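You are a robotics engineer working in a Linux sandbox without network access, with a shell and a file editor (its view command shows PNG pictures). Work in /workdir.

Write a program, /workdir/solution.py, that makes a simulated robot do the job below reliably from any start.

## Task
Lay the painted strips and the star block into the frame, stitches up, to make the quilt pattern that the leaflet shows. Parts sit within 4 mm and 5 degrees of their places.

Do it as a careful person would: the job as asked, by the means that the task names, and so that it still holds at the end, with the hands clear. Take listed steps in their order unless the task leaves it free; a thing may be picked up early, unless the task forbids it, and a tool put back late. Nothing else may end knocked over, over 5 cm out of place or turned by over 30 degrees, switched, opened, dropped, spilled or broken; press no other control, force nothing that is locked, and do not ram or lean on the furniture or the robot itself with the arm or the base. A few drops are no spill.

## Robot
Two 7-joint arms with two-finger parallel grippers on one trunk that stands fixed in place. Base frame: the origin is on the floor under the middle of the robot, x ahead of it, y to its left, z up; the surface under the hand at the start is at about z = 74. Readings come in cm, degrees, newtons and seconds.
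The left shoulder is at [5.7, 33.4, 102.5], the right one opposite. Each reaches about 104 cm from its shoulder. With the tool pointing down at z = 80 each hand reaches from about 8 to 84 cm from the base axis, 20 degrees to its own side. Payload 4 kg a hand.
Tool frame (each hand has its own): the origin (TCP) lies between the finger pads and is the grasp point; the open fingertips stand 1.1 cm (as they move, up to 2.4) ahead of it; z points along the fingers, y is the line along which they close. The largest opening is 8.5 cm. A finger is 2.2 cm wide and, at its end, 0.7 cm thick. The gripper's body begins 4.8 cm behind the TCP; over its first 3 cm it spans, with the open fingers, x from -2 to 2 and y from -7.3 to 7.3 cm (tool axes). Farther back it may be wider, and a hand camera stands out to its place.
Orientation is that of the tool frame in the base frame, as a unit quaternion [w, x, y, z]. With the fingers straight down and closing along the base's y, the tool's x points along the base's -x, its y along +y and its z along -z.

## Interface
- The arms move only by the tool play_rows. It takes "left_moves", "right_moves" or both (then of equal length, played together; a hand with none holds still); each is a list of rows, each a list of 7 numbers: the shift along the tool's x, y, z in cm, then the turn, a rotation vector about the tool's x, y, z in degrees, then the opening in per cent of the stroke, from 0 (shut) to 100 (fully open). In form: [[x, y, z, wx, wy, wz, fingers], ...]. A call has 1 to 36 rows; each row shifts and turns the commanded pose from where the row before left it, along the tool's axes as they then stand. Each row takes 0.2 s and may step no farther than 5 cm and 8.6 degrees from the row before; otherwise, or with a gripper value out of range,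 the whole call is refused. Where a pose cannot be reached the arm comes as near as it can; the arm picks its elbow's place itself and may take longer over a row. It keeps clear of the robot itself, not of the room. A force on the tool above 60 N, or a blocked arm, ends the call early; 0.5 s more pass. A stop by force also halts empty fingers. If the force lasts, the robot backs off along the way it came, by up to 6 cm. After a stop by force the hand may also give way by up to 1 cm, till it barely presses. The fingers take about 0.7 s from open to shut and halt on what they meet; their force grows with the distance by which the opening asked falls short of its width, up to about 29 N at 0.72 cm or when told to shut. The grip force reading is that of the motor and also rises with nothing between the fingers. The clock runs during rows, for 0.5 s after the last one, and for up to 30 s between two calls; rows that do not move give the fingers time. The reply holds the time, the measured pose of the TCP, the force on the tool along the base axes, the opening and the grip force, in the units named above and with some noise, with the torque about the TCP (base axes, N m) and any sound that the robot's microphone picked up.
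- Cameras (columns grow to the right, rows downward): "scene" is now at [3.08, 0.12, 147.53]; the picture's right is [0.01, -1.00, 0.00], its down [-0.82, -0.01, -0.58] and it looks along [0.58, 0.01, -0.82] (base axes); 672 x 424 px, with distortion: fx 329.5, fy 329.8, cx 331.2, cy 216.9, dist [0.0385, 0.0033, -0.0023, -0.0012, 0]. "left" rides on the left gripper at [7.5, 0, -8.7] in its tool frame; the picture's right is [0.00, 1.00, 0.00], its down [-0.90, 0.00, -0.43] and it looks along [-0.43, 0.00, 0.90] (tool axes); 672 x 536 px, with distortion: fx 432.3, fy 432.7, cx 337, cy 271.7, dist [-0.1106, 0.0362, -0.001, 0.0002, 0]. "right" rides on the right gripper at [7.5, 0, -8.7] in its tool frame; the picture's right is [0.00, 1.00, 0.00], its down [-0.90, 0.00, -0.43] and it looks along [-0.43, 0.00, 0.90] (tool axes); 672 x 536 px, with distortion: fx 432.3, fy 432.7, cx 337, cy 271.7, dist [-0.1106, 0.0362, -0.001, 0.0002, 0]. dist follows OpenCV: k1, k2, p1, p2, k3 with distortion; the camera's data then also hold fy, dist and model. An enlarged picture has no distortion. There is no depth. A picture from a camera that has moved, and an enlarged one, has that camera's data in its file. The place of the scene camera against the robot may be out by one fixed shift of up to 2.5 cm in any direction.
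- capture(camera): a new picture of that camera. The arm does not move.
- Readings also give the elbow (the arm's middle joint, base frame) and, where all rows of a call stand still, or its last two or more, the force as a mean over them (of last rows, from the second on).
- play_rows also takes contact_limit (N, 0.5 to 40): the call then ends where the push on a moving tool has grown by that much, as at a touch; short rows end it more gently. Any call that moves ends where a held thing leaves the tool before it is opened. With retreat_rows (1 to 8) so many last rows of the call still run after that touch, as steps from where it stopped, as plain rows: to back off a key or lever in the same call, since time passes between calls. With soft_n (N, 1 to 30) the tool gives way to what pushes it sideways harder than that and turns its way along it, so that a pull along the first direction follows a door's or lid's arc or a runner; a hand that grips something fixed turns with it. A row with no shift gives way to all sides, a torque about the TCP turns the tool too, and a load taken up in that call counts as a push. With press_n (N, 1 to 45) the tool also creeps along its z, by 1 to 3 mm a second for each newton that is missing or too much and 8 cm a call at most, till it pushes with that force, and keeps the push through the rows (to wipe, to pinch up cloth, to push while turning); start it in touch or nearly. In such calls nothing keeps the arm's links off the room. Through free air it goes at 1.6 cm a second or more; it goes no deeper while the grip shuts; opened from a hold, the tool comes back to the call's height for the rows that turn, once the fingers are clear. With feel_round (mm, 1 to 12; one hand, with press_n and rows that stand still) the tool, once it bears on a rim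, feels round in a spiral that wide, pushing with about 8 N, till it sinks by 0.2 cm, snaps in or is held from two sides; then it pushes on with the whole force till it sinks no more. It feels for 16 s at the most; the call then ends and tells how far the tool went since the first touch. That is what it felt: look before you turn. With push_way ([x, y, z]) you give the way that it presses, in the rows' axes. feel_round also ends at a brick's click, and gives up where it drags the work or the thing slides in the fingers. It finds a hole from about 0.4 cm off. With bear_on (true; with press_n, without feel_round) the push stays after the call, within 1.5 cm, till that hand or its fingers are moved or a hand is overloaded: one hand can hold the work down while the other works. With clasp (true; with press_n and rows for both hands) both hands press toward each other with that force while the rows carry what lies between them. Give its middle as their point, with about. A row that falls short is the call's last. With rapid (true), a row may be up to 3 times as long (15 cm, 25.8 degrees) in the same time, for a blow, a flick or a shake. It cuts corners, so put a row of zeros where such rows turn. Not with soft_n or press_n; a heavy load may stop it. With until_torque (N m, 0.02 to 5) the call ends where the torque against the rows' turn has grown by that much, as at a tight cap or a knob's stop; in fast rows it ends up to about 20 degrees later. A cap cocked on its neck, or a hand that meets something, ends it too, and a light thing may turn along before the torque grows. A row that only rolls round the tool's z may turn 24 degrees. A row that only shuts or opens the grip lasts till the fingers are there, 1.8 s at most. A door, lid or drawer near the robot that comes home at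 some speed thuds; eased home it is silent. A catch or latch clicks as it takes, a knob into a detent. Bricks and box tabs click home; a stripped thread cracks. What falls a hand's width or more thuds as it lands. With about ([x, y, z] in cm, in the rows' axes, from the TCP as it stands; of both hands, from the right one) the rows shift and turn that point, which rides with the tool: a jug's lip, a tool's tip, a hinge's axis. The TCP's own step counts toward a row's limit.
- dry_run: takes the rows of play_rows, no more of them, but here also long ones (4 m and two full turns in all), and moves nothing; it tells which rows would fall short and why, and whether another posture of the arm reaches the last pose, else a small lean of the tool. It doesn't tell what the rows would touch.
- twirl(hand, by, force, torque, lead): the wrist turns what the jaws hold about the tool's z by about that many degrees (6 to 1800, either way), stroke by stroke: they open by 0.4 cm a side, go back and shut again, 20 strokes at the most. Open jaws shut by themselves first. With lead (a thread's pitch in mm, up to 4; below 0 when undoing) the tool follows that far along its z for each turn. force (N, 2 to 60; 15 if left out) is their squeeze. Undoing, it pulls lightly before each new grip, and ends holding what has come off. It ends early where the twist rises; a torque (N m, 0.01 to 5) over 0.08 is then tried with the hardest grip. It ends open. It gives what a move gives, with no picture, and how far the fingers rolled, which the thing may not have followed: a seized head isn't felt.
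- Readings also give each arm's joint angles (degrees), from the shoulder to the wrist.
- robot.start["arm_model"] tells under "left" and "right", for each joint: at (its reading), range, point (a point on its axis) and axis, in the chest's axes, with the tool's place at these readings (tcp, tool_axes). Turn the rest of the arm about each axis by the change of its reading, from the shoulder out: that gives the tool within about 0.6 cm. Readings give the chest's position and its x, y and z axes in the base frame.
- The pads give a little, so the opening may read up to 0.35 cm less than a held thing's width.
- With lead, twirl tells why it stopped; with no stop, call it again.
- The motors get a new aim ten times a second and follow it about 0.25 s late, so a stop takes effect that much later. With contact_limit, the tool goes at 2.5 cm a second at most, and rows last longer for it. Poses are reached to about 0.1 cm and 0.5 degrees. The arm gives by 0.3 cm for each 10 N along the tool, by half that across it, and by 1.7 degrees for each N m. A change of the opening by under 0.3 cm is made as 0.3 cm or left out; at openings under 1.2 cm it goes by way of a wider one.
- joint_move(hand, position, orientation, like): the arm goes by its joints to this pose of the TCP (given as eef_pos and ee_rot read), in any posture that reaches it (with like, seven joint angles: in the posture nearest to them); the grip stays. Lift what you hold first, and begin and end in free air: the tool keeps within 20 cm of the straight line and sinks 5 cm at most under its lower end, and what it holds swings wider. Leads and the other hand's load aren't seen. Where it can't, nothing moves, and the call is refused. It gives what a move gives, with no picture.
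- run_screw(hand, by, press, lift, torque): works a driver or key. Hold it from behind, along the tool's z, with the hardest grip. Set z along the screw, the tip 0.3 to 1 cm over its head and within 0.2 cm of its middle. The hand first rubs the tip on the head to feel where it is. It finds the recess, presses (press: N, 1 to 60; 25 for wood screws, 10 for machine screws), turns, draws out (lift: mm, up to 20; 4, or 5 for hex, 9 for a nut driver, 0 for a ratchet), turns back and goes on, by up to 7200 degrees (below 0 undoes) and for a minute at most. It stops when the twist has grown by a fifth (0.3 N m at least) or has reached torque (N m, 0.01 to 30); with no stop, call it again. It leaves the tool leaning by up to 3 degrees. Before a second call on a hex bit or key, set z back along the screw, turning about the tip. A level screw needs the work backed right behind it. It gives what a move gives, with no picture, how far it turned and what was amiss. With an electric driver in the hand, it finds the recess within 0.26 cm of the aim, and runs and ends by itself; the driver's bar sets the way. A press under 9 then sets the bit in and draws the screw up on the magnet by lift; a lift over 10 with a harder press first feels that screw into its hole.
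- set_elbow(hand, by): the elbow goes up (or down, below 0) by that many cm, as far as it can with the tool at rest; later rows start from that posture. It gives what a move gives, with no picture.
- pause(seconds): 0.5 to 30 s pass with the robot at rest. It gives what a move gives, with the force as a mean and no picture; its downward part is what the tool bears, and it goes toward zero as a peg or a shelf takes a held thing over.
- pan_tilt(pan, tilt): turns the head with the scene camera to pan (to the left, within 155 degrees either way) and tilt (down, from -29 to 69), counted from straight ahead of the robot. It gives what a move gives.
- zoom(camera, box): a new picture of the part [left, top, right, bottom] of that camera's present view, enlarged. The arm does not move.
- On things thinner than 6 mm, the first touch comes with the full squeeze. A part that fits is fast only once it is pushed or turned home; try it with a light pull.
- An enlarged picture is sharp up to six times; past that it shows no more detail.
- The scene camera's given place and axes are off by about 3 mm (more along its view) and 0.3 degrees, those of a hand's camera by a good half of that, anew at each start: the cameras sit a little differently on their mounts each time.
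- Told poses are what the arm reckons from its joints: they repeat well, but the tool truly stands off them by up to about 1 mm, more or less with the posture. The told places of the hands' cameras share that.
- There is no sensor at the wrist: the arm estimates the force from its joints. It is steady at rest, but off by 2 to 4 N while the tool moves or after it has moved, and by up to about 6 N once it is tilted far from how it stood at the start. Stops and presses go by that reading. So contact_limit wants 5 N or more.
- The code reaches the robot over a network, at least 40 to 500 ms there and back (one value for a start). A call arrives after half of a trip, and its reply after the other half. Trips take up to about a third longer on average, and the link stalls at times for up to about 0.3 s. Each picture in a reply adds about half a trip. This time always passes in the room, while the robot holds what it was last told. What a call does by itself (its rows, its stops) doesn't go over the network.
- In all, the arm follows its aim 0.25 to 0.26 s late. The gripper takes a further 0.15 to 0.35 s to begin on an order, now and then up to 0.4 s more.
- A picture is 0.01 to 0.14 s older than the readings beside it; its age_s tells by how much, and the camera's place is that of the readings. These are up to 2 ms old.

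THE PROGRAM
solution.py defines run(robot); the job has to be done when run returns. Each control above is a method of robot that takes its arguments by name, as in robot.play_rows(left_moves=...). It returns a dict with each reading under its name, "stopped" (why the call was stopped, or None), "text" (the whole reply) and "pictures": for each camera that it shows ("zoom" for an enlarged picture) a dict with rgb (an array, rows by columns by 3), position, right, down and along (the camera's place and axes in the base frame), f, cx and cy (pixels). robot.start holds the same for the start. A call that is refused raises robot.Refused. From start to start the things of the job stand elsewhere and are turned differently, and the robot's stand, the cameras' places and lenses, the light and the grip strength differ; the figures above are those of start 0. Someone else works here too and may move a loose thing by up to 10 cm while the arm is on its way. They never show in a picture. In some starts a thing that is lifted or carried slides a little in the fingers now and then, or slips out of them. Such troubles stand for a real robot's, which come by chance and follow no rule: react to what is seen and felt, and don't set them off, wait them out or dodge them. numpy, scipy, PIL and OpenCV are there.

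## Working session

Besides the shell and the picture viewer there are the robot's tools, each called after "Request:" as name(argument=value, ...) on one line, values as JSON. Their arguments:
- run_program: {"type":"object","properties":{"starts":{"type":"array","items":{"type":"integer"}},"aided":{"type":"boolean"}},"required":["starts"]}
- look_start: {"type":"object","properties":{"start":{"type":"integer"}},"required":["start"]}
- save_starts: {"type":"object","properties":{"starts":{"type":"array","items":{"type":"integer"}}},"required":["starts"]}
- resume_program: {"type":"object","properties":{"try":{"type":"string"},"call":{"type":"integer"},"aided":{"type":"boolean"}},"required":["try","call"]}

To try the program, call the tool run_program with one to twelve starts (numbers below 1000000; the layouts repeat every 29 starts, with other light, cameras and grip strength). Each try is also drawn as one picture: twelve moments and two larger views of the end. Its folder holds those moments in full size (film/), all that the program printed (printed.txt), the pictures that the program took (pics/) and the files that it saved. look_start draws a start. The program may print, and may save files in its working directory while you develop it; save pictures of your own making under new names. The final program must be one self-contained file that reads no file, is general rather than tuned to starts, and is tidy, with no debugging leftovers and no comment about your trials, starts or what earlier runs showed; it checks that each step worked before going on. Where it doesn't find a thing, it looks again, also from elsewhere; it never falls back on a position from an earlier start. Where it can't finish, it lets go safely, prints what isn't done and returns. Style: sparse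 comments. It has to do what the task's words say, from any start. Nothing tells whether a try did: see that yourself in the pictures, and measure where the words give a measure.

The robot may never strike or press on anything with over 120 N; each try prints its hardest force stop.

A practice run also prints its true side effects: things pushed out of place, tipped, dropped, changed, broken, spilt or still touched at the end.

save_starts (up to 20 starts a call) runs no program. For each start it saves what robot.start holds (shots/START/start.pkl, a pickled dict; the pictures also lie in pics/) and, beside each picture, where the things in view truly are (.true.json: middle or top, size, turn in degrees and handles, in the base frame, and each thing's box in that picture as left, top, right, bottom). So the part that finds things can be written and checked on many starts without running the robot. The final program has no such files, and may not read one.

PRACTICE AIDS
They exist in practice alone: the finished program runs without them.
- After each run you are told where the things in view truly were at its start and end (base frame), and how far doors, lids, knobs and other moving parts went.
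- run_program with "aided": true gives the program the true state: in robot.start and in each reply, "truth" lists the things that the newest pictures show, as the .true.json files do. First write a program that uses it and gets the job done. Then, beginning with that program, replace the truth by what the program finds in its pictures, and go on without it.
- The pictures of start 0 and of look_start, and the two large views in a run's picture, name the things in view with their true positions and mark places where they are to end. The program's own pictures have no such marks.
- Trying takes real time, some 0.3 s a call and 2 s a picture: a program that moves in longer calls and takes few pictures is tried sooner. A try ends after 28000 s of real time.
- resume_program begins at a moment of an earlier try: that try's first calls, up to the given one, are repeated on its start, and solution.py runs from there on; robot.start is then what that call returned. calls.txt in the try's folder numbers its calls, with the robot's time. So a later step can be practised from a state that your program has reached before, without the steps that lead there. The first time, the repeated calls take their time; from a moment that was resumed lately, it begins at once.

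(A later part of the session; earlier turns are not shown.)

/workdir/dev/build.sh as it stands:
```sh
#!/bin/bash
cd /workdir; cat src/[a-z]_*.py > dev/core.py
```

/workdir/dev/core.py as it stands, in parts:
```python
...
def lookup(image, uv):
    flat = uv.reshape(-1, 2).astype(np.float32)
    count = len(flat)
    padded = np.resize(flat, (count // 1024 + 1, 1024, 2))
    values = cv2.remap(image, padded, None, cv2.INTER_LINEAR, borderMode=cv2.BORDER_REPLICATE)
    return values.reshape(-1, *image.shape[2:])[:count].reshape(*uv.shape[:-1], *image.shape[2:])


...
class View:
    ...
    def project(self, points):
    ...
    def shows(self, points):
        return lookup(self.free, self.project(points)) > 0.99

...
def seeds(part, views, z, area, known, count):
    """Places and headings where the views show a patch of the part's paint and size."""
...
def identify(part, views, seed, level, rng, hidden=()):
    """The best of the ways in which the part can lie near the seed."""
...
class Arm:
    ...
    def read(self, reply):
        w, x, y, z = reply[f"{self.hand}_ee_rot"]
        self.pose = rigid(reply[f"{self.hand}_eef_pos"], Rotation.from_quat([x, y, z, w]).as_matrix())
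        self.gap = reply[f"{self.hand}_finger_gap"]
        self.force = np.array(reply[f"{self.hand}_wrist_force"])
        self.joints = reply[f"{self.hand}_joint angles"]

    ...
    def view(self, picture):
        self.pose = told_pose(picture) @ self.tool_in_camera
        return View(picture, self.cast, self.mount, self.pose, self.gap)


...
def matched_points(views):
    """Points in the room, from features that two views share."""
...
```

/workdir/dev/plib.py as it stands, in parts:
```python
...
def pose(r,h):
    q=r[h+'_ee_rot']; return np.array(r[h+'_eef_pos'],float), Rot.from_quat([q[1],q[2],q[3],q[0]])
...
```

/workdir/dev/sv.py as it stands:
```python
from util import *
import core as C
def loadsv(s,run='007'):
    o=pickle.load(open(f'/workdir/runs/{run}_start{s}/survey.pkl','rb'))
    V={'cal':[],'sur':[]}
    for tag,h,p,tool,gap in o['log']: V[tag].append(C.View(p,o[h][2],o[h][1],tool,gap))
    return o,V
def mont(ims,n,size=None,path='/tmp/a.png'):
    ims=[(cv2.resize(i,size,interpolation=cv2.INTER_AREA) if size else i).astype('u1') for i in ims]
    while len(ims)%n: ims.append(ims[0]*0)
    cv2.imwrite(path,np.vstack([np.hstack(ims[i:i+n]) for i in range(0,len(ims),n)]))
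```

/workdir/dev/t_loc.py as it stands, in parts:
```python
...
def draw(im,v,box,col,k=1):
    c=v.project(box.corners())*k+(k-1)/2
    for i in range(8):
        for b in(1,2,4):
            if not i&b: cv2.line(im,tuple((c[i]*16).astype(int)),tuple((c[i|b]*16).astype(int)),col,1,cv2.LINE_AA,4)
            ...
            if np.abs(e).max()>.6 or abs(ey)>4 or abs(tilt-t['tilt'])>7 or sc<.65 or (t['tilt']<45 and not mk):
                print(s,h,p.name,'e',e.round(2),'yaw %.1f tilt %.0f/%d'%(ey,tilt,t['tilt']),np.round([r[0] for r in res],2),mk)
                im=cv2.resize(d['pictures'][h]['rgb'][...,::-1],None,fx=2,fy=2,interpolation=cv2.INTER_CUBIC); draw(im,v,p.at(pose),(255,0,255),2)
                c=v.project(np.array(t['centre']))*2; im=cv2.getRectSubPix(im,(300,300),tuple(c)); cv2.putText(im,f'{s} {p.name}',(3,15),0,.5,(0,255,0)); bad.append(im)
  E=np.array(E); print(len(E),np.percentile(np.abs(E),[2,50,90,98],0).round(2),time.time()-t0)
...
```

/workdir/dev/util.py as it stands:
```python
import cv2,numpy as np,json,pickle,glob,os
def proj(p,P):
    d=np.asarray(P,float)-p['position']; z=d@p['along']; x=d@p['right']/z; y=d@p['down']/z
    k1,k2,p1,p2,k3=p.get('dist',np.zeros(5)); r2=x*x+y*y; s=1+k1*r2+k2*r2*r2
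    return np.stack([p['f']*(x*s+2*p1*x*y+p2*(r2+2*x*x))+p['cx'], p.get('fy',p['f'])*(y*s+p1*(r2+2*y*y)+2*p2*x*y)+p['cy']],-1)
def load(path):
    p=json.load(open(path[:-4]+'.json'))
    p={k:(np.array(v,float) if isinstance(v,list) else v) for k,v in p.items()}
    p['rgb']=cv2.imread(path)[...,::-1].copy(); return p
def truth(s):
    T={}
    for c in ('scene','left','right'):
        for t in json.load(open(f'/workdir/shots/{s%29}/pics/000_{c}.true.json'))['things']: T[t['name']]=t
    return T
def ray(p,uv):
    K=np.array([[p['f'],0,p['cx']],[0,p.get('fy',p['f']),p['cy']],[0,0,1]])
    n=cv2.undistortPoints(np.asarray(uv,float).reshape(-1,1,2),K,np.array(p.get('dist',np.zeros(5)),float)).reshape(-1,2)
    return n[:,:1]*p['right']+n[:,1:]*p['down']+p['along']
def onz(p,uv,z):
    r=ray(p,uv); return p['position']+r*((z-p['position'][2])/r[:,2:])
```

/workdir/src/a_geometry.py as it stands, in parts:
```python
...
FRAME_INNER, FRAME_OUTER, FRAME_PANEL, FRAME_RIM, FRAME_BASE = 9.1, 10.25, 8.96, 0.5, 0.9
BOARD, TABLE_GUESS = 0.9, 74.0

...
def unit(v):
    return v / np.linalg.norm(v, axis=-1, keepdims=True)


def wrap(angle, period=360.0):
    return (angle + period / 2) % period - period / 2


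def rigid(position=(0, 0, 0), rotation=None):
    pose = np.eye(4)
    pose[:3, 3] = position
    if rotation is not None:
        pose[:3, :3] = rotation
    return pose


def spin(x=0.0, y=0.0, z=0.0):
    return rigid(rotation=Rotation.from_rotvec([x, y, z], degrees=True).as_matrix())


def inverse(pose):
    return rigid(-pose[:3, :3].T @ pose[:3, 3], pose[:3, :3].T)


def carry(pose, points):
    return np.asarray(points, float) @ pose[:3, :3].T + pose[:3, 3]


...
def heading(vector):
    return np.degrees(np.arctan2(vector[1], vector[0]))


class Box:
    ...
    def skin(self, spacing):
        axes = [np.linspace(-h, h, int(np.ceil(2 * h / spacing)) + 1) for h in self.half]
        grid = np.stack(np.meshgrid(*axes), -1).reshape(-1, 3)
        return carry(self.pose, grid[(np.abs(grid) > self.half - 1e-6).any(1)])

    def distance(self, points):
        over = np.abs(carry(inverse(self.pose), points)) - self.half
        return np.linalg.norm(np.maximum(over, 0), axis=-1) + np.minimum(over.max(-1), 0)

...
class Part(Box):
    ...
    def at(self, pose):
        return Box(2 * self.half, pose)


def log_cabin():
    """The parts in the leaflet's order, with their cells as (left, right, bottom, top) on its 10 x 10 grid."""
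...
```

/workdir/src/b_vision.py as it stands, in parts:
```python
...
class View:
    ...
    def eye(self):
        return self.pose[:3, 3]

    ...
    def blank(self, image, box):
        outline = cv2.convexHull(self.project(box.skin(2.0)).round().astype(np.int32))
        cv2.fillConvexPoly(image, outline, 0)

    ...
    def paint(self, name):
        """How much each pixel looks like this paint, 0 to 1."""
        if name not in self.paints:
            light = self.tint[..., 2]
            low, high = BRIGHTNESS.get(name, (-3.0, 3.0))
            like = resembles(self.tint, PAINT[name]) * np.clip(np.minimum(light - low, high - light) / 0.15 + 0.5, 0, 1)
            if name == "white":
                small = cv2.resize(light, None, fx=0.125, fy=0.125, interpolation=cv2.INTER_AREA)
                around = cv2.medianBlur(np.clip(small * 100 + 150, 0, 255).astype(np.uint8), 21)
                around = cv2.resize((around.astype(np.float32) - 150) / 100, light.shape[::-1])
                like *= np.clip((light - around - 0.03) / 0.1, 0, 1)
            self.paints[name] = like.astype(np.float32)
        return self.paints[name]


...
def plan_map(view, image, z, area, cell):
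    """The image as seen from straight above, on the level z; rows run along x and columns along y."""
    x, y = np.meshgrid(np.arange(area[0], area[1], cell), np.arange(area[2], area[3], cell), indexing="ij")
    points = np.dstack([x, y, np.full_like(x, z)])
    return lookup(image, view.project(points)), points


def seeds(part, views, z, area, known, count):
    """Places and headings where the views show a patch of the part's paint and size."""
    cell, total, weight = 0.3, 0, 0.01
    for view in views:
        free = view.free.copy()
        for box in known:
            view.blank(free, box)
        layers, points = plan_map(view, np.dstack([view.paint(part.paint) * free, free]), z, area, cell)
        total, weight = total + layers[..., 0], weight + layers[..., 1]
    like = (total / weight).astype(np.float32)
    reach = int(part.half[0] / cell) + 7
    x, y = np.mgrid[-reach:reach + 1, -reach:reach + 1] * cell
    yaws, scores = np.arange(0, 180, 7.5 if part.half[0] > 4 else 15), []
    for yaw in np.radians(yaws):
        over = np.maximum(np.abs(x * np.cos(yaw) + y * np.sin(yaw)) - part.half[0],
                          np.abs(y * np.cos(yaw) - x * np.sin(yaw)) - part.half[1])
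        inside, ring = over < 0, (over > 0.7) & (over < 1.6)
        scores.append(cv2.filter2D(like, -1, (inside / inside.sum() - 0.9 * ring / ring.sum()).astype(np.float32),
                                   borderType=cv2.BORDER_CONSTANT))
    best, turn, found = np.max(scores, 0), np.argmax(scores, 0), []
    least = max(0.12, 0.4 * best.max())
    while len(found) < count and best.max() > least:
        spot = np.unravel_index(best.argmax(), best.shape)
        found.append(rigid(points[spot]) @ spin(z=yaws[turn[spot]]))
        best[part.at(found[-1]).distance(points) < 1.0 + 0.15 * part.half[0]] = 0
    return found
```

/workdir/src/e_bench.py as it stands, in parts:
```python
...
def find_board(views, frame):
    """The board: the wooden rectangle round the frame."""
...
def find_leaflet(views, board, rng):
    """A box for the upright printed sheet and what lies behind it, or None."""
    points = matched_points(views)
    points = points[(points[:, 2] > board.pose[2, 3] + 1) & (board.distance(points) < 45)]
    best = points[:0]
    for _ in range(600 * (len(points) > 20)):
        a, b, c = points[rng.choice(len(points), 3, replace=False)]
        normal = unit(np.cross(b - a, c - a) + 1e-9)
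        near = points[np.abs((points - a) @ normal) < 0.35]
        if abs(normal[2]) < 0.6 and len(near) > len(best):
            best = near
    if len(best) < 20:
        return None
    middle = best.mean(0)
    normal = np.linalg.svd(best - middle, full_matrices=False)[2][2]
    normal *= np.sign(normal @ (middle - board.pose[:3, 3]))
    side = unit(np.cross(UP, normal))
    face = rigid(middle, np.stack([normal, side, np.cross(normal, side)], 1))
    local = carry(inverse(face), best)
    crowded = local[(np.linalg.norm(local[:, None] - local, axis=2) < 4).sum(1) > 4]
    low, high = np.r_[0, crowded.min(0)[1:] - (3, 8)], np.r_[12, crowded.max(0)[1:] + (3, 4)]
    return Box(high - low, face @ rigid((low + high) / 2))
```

View /tmp/a.png

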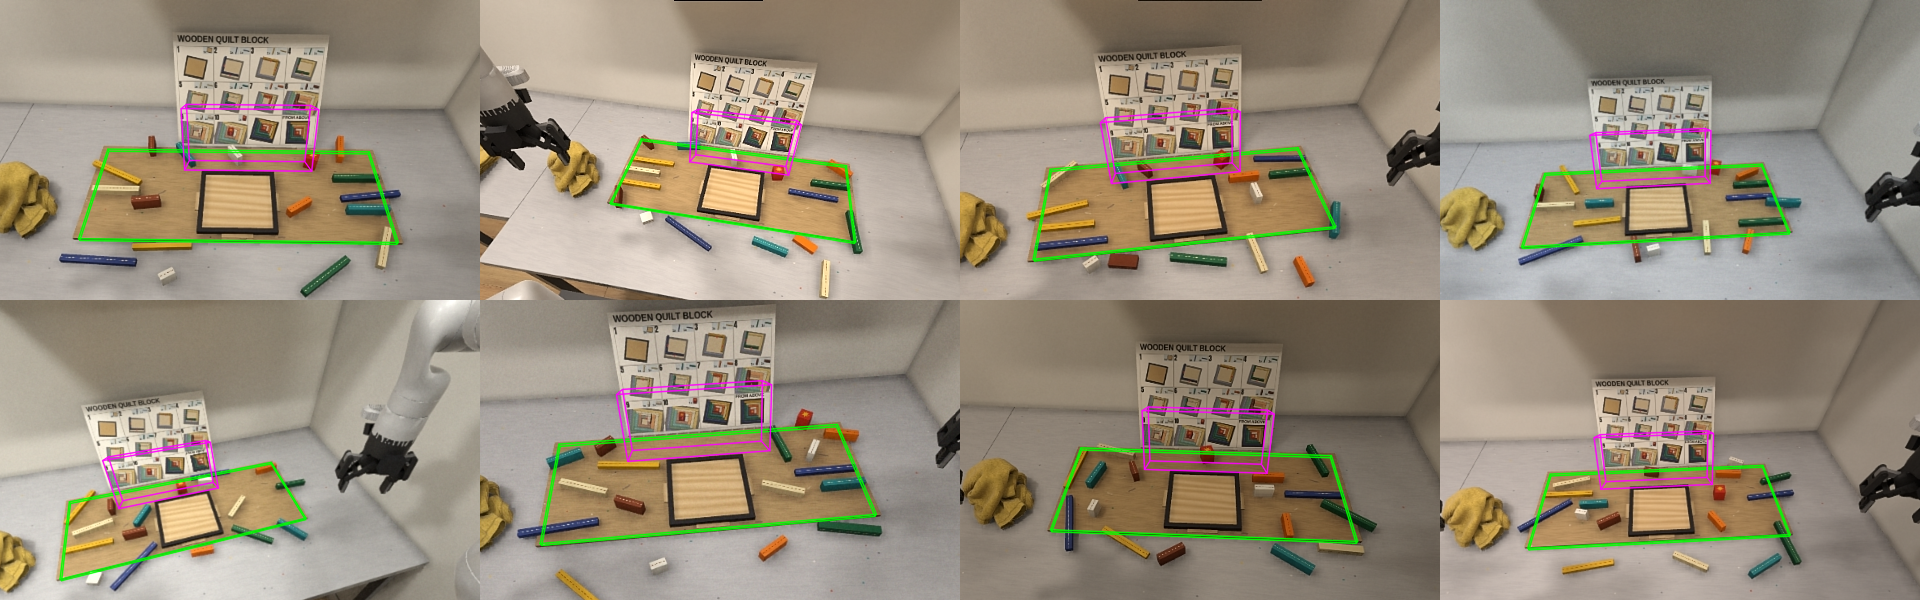

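```bash
cd /workdir; cat >> src/e_bench.py <<'E'


def best_views(views, box, count):
    """A few views that show the box well, from different sides."""
    middle, chosen = box.pose[:3, 3], []
    worth = np.array([view.shows(box.skin(1.0)).mean() ** 2 / np.linalg.norm(view.eye - middle) for view in views])
    sights = unit(np.array([view.eye for view in views]) - middle)
    least = 0.1 * worth.max()
    while len(chosen) < count and worth.max() > least:
        chosen.append(views[worth.argmax()])
        worth = worth * np.minimum(np.linalg.norm(sights - sights[worth.argmax()], axis=1) / 0.6, 1)
    return chosen


class Bench:
    """What is known of the work place."""

    def __init__(self, frame, board, leaflet, rng):
        self.frame, self.board, self.rng = frame, board, rng
        self.table = board.pose[2, 3] - BOARD / 2
        self.standing = [leaflet] if leaflet else []
        self.parts, self.laid = log_cabin(), []

    def level(self, point):
        """The height of the bare surface under a point."""
        if np.abs(carry(inverse(self.frame), point)[:2]).max() < FRAME_OUTER:
            return self.frame[2, 3]
        return self.table + BOARD * (np.abs(carry(inverse(self.board.pose), point)[:2]) < self.board.half[:2]).all()

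    def others(self, *parts):
        return [part for part in self.parts if part not in parts and part.pose is not None]

    def search(self, parts, views, area):
        """Looks for parts of one paint in an area; sets the poses of those that it finds."""
        known, found = self.others(*parts), []
        for seed in seeds(parts[-1], views, self.table + 0.5 + 1.6 * parts[-1].half[2], area, known + self.standing, len(parts) + 2):
            near = best_views(views, parts[0].at(seed), 4)
            hidden = [box for box in known if box.distance(seed[:3, 3]) < 12]
            if near:
                found.append([identify(part, near, seed, self.level(seed[:3, 3]), self.rng, hidden) for part in parts])
        missing = [[(LEAST_SCORE, None, False)] * len(parts)] * len(parts)
        best = None
        for choice in itertools.permutations(found + missing, len(parts)):
            results = [row[k] for k, row in enumerate(choice)]
            boxes = [part.at(pose) for part, (_, pose, _) in zip(parts, results) if pose is not None]
            apart = all(a.distance(b.skin(1.0)).min() > -0.4 for a, b in itertools.combinations(boxes, 2))
            if apart and (best is None or sum(r[0] for r in results) > sum(r[0] for r in best)):
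                best = results
        for part, (part.score, part.pose, part.marked) in zip(parts, best):
            pass
E
sed -i 's/^BOARD, TABLE_GUESS = 0.9, 74.0/BOARD, TABLE_GUESS = 0.9, 74.0\nLEAST_SCORE = 0.45/' src/a_geometry.py; dev/build.sh; cd dev; cat > t_sur.py <<'E'
from sv import *
from t_loc import draw
import time,sys
bad=[];E=[]
for s in eval(sys.argv[1]):
    o,V=loadsv(s); fr=o['right'][0]; rng=np.random.default_rng(0); T=truth(s)
    b=C.find_board(V['sur'],fr); l=C.find_leaflet(V['sur']+V['cal'],b,rng); t0=time.time()
    B=C.Bench(fr,b,l,rng); x,y=fr[:2,3]; views=V['sur']
    for paint in ('red','blue','teal','green','orange','yellow','brown','cream','white'):
        B.search([p for p in B.parts if p.paint==paint],views,(x-40,x+32,y-60,y+60))
        for v in views: v.paints.clear()
    print(s,'t %.0f'%(time.time()-t0),' '.join('%d'%(100*p.score) for p in B.parts))
    for p in B.parts:
        t=T.get(p.name)
        if p.pose is None: print('  ',p.name,'NONE'); continue
        if t is None: continue
        e=p.pose[:3,3]-t['centre']; ey=C.wrap(C.heading(p.pose[:3,0])-t['yaw'],180); tilt=np.degrees(np.arccos(p.pose[2,2])); E.append([*e,ey])
        if np.abs(e).max()>.3 or abs(ey)>3 or abs(tilt-t['tilt'])>4 or not p.marked:
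            print('  ',p.name,e.round(2),'yaw %.1f tilt %.0f/%d'%(ey,tilt,t['tilt']),p.marked)
            for v in C.best_views(views,p,2):
                im=cv2.resize(v.rgb[...,::-1],None,fx=2,fy=2,interpolation=cv2.INTER_CUBIC).clip(0,255).astype('u1'); draw(im,v,p,(255,0,255),2)
                im=cv2.getRectSubPix(im,(250,250),tuple(v.project(np.array(t['centre']))*2)); cv2.putText(im,f'{s} {p.name}',(3,15),0,.5,(0,255,0)); bad.append(im)
E=np.array(E); print(np.percentile(E,[2,16,50,84,98],0).round(2))
if bad: mont(bad[:32],8)
E
python3 t_sur.py "(0,1,7,18,24,21,12,5)"
```

```text
0 t 7 96 92 94 80 91 92 84 93 92 93 95 92 99 98 45 45 100
   short yellow strip [ 0.06  0.05 -0.11] yaw 0.4 tilt 89/90 False
   long white strip NONE
   short white strip NONE
1 t 6 94 89 97 97 93 93 87 91 86 93 97 81 92 97 45 45 99
   long white strip NONE
   short white strip NONE
7 t 6 94 90 94 98 86 92 93 95 92 91 98 85 83 97 45 45 98
   long brown strip [ 0.01 -0.05 -0.15] yaw -0.2 tilt 90/90 False
   long white strip NONE
   short white strip NONE
18 t 6 92 84 93 92 89 89 84 88 90 87 95 82 83 95 45 45 94
   long white strip NONE
   short white strip NONE
24 t 7 92 91 93 94 88 93 80 87 91 88 99 79 94 97 88 45 94
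   short white strip NONE
21 t 6 95 88 99 88 87 90 83 92 91 96 97 75 98 97 45 84 95
   long white strip NONE
12 t 5 92 86 96 90 91 88 87 79 88 90 97 93 88 96 92 45 94
   short cream strip [-0.04  0.01 -0.08] yaw 0.2 tilt 89/90 False
   short white strip NONE
5 t 6 91 90 97 86 88 84 78 91 87 85 89 91 96 45 45 87 92
   short green strip [ 0.15  0.   -0.35] yaw -0.4 tilt 7/7 True
   short brown strip NONE
   long white strip NONE
[[-0.1  -0.09 -0.22 -0.53]
 [-0.06 -0.04 -0.14 -0.31]
 [-0.01  0.01 -0.06 -0.01]
 [ 0.06  0.06  0.    0.34]
 [ 0.12  0.09  0.05  0.51]]
```

View /tmp/a.png

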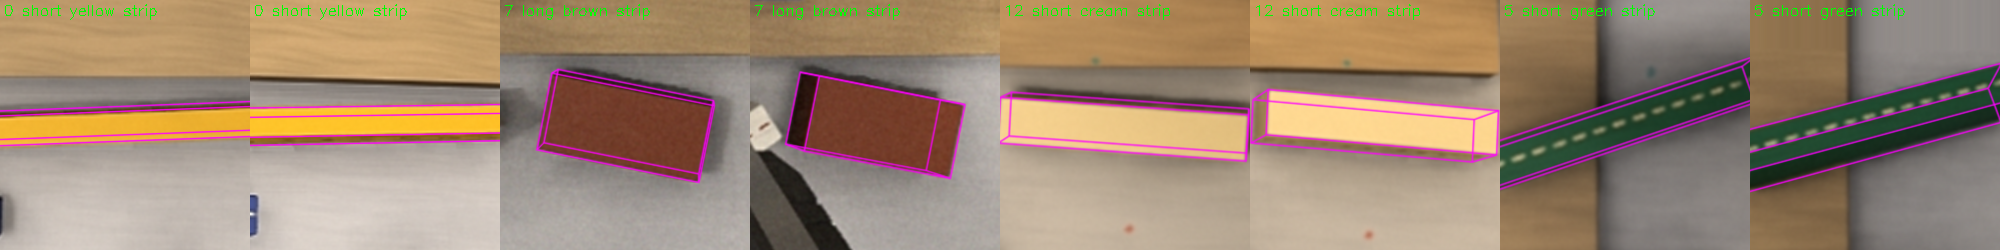

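```bash
cd /workdir/dev; cat > t_w.py <<'E'
from sv import *
ims=[]
for s in (0,1,7,18,24,21,12,5):
    o,V=loadsv(s); T=truth(s); P={p.name:p for p in C.log_cabin()}
    for n in ('long white strip','short white strip'):
        t=T[n]; c=np.array(t['centre']); box=P[n].at(C.rigid(c)@C.spin(z=t['yaw'])); top=c+[0,0,1.7 if t['tilt']<45 else .88]+C.spin(z=t['yaw'])[:3,1]*.45
        r=[]
        for v in C.best_views(V['sur'],box,2):
            uv=v.project(c); a=cv2.getRectSubPix(v.rgb[...,::-1].astype('u1'),(110,110),tuple(uv)); b=cv2.getRectSubPix((v.paint('white')*255).astype('u1'),(110,110),tuple(uv))
            ims+= [a,np.dstack([b]*3)]; r.append((C.lookup(v.tint,v.project(top[None]))[0].round(2).tolist(),C.lookup(v.rgb,v.project(top[None]))[0].astype(int).tolist()))
        print(s,n[:5],np.round(r[0][0],2),r[0][1],np.round(r[1][0],2),r[1][1])
mont(ims,16)
E
python3 t_w.py
```

```text
0 long  [ 0.   -0.06  0.27] [236, 225, 203] [ 0.   -0.05  0.33] [199, 178, 155]
0 short [ 0.01 -0.06  0.09] [220, 207, 186] [-0.04 -0.02  0.22] [255, 255, 239]
1 long  [ 0.   -0.06  0.26] [249, 234, 211] [-0.03 -0.05  0.32] [254, 241, 215]
1 short [-0.01 -0.05  0.24] [242, 230, 210] [-0.02 -0.04  0.25] [240, 231, 212]
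7 long  [ 0.01 -0.06  0.29] [206, 180, 155] [ 0.   -0.06  0.39] [223, 196, 169]
7 short [-0.01 -0.04  0.29] [245, 239, 222] [-0.01 -0.03  0.29] [243, 237, 223]
18 long  [ 0.01 -0.06  0.25] [207, 201, 188] [ 0.03 -0.07  0.25] [205, 199, 187]
18 short [ 0.01 -0.05  0.3 ] [240, 238, 228] [ 0.01 -0.04  0.37] [243, 237, 228]
24 long  [ 0.01 -0.07  0.25] [225, 210, 190] [ 0.01 -0.06  0.31] [252, 252, 233]
24 short [ 0.01 -0.04  0.25] [253, 255, 242] [0.02 0.01 0.18] [255, 254, 254]
21 long  [ 0.01 -0.05  0.39] [204, 189, 170] [ 0.02 -0.07  0.1 ] [170, 156, 138]
21 short [ 0.01 -0.06  0.21] [208, 197, 177] [-0.   -0.04  0.3 ] [238, 228, 208]
12 long  [ 0.01 -0.06  0.31] [250, 226, 188] [ 0.   -0.06  0.36] [241, 220, 183]
12 short [-0.01 -0.04  0.29] [247, 224, 193] [ 0.   -0.05  0.28] [251, 226, 192]
5 long  [ 0.01 -0.06  0.33] [227, 215, 198] [ 0.01 -0.06  0.22] [195, 185, 169]
5 short [ 0.01 -0.05  0.23] [217, 210, 194] [-0.   -0.05  0.28] [237, 232, 216]
```

View /tmp/a.png

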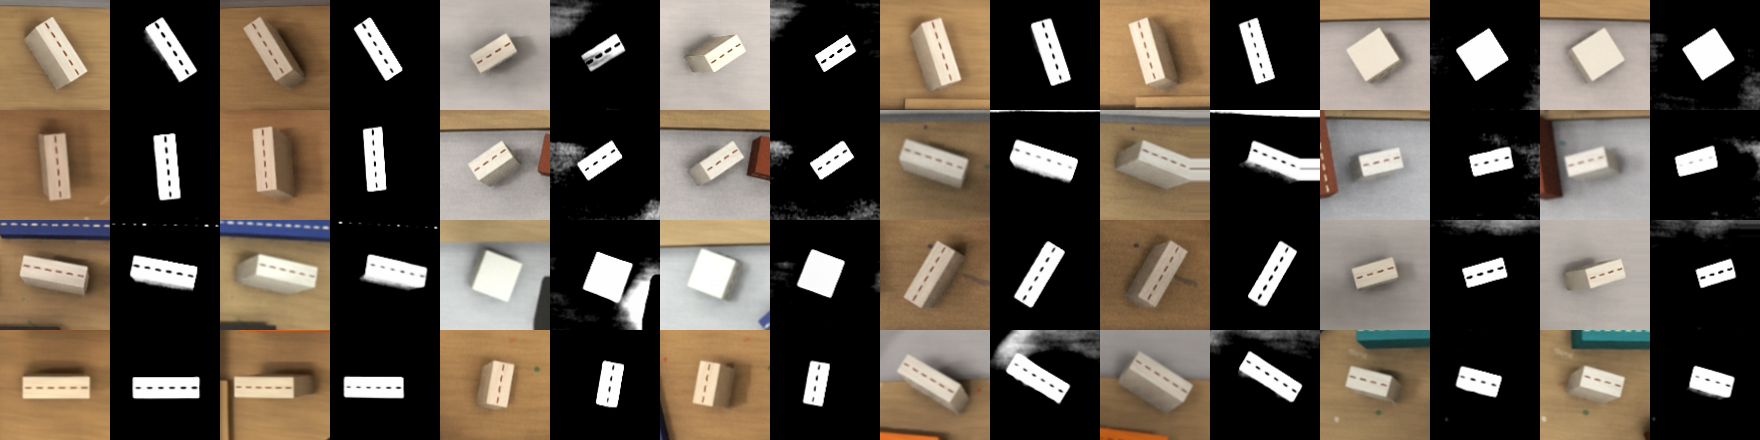

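```bash
cd /workdir; python3 - <<'E'
p='src/b_vision.py'
s=open(p).read()
a=s.index('            if name == "white":'); b=s.index('            self.paints[name] = like')
s=s[:a]+'''            if name == "white":
                small = cv2.resize(np.where(self.free > 0, light, 1), None, fx=0.125, fy=0.125, interpolation=cv2.INTER_AREA)
                size = int(0.125 * self.focal[0] * 6.0 / max(self.eye[2] - TABLE_GUESS - 4, 8)) | 1
                around = cv2.morphologyEx(small, cv2.MORPH_OPEN, cv2.getStructuringElement(cv2.MORPH_ELLIPSE, (size, size)))
                like *= np.clip((light - cv2.resize(around, light.shape[::-1]) - 0.05) / 0.1, 0, 1)
'''+s[b:]
a=s.index('def seeds(')
s=s[:a]+'''def seeds(part, views, levels, area, known, count):
    """Places and headings where the views show a patch of the part's paint and size on one of these levels."""
    cell, layers, likes = 0.3, [], []
    for view in views:
        free = view.free.copy()
        for box in known:
            view.blank(free, box)
        layers.append(np.dstack([view.paint(part.paint) * free, free]))
    for z in levels:
        maps, points = zip(*(plan_map(view, layer, z, area, cell) for view, layer in zip(views, layers)))
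        total = np.sum(maps, 0)
        likes.append(total[..., 0] / (total[..., 1] + 0.3))
    reach = int(part.half[0] / cell) + 7
    x, y = np.mgrid[-reach:reach + 1, -reach:reach + 1] * cell
    yaws, scores = np.arange(0, 180, 7.5 if part.half[0] > 4 else 15), []
    for yaw in np.radians(yaws):
        over = np.maximum(np.abs(x * np.cos(yaw) + y * np.sin(yaw)) - part.half[0],
                          np.abs(y * np.cos(yaw) - x * np.sin(yaw)) - part.half[1])
        inside, ring = over < 0, (over > 0.7) & (over < 1.6)
        kernel = (inside / inside.sum() - 0.9 * ring / ring.sum()).astype(np.float32)
        scores.append(np.max([cv2.filter2D(like, -1, kernel, borderType=cv2.BORDER_CONSTANT) for like in likes], 0))
    best, turn, points, found = np.max(scores, 0), np.argmax(scores, 0), points[0], []
    least = max(0.12, 0.3 * best.max())
    while len(found) < count and best.max() > least:
        spot = np.unravel_index(best.argmax(), best.shape)
        found.append(rigid(points[spot]) @ spin(z=yaws[turn[spot]]))
        best[part.at(found[-1]).distance(points) < 1.0 + 0.15 * part.half[0]] = 0
    return found
'''
open(p,'w').write(s)
p='src/e_bench.py'
s=open(p).read()
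s=s.replace('''        for seed in seeds(parts[-1], views, self.table + 0.5 + 1.6 * parts[-1].half[2], area, known + self.standing, len(parts) + 2):''','''        levels = self.table + np.array([1.7, 2 * parts[0].half[2], 2 * parts[0].half[2] + BOARD])
        for seed in seeds(parts[-1], views, levels, area, known + self.standing, len(parts) + 3):''')
s=s.replace('''    low, high = np.r_[0, crowded.min(0)[1:] - (3, 8)], np.r_[12, crowded.max(0)[1:] + (3, 4)]
''','''    foot = (board.pose[2, 3] - middle[2]) / face[2, 2]
    low, high = np.r_[0, crowded[:, 1].min() - 3, foot], np.r_[12, crowded[:, 1].max() + 3, foot + 45]
''')
open(p,'w').write(s)
E
dev/build.sh; cd dev; python3 t_sur.py "(0,1,7,18,24,21,12,5)"
```

```text
0 t 12 96 92 94 80 92 92 84 93 92 93 95 91 99 98 90 85 100
   short yellow strip [ 0.06  0.05 -0.11] yaw 0.4 tilt 89/90 False
1 t 12 94 90 97 97 93 94 87 90 85 93 97 81 92 97 88 72 99
   short white strip [-0.18  0.03 -0.12] yaw 88.8 tilt 91/90 False
7 t 12 94 88 94 99 85 92 93 95 92 92 98 85 84 97 88 88 98
   long brown strip [ 0.01 -0.05 -0.15] yaw -0.2 tilt 90/90 False
18 t 12 92 84 91 92 89 89 84 89 90 87 95 81 83 95 89 78 92
24 t 12 92 91 93 94 88 93 80 87 91 88 98 78 94 97 88 69 94
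   short white strip [-0.01 -0.01 -0.1 ] yaw 0.4 tilt 90/90 False
21 t 12 95 88 99 88 86 90 83 91 91 96 98 75 98 98 88 85 95
12 t 12 92 86 96 90 91 88 87 79 87 90 97 93 88 96 92 88 94
   short cream strip [-0.04  0.02 -0.08] yaw 0.2 tilt 89/90 False
5 t 13 91 90 97 86 88 84 78 91 87 86 88 91 96 95 82 87 92
   short green strip [ 0.15  0.   -0.35] yaw -0.4 tilt 7/7 True
[[-0.1  -0.09 -0.22 -0.52]
 [-0.06 -0.04 -0.14 -0.31]
 [-0.01  0.01 -0.07 -0.  ]
 [ 0.06  0.05 -0.    0.34]
 [ 0.12  0.09  0.05  0.54]]
```

```bash
cd /workdir/dev; cat > t_c.py <<'E'
from sv import *
ims=[]
for s in (0,1,7,18,24,21,12,5):
    o,V=loadsv(s); fr=o['right'][0]; b=C.find_board(V['sur'],fr); l=C.find_leaflet(V['sur']+V['cal'],b,np.random.default_rng(0))
    P=C.matched_points(V['sur']); P=P[(P[:,2]>75.5)&(b.distance(P*[1,1,0]+[0,0,74.5])>3)&(P[:,1]>fr[1,3]+40)]
    print(s,len(P),(np.percentile(P-[*fr[:2,3],74],[0,50,100],0).round(1).tolist() if len(P) else ''))
    tot=0;x,y=fr[:2,3]
    for v in V['sur']:
        tot=tot+C.plan_map(v,np.dstack([v.rgb*v.free[...,None],v.free]),76,(x-40,x+32,y-75,y+75),.3)[0]
    ims.append((tot[...,:3]/(tot[...,3:]+1e-3))[::-1,::-1,::-1])
mont(ims,4)
E
python3 t_c.py
```

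```text
0 6 [[-11.2, 49.4, 1.7], [-4.5, 51.1, 2.6], [0.5, 53.9, 3.5]]
1 6 [[-6.7, 48.3, 1.6], [-3.2, 49.7, 2.2], [0.7, 54.0, 2.9]]
7 9 [[-10.3, 48.8, 1.5], [-5.7, 51.2, 2.7], [-2.9, 59.8, 4.4]]
18 4 [[-10.3, 48.8, 1.8], [-5.2, 50.7, 2.6], [3.0, 62.6, 8.3]]
24 9 [[-6.7, 49.0, 1.7], [-3.5, 51.1, 2.8], [3.1, 63.1, 7.9]]
21 16 [[-10.3, 44.7, 1.6], [-7.3, 49.2, 2.1], [2.8, 53.5, 4.3]]
12 9 [[-10.3, 50.2, 1.7], [-3.5, 51.4, 2.5], [2.2, 54.1, 3.3]]
5 15 [[-7.4, 43.9, 1.6], [-5.5, 44.1, 2.1], [3.1, 62.9, 8.4]]
```

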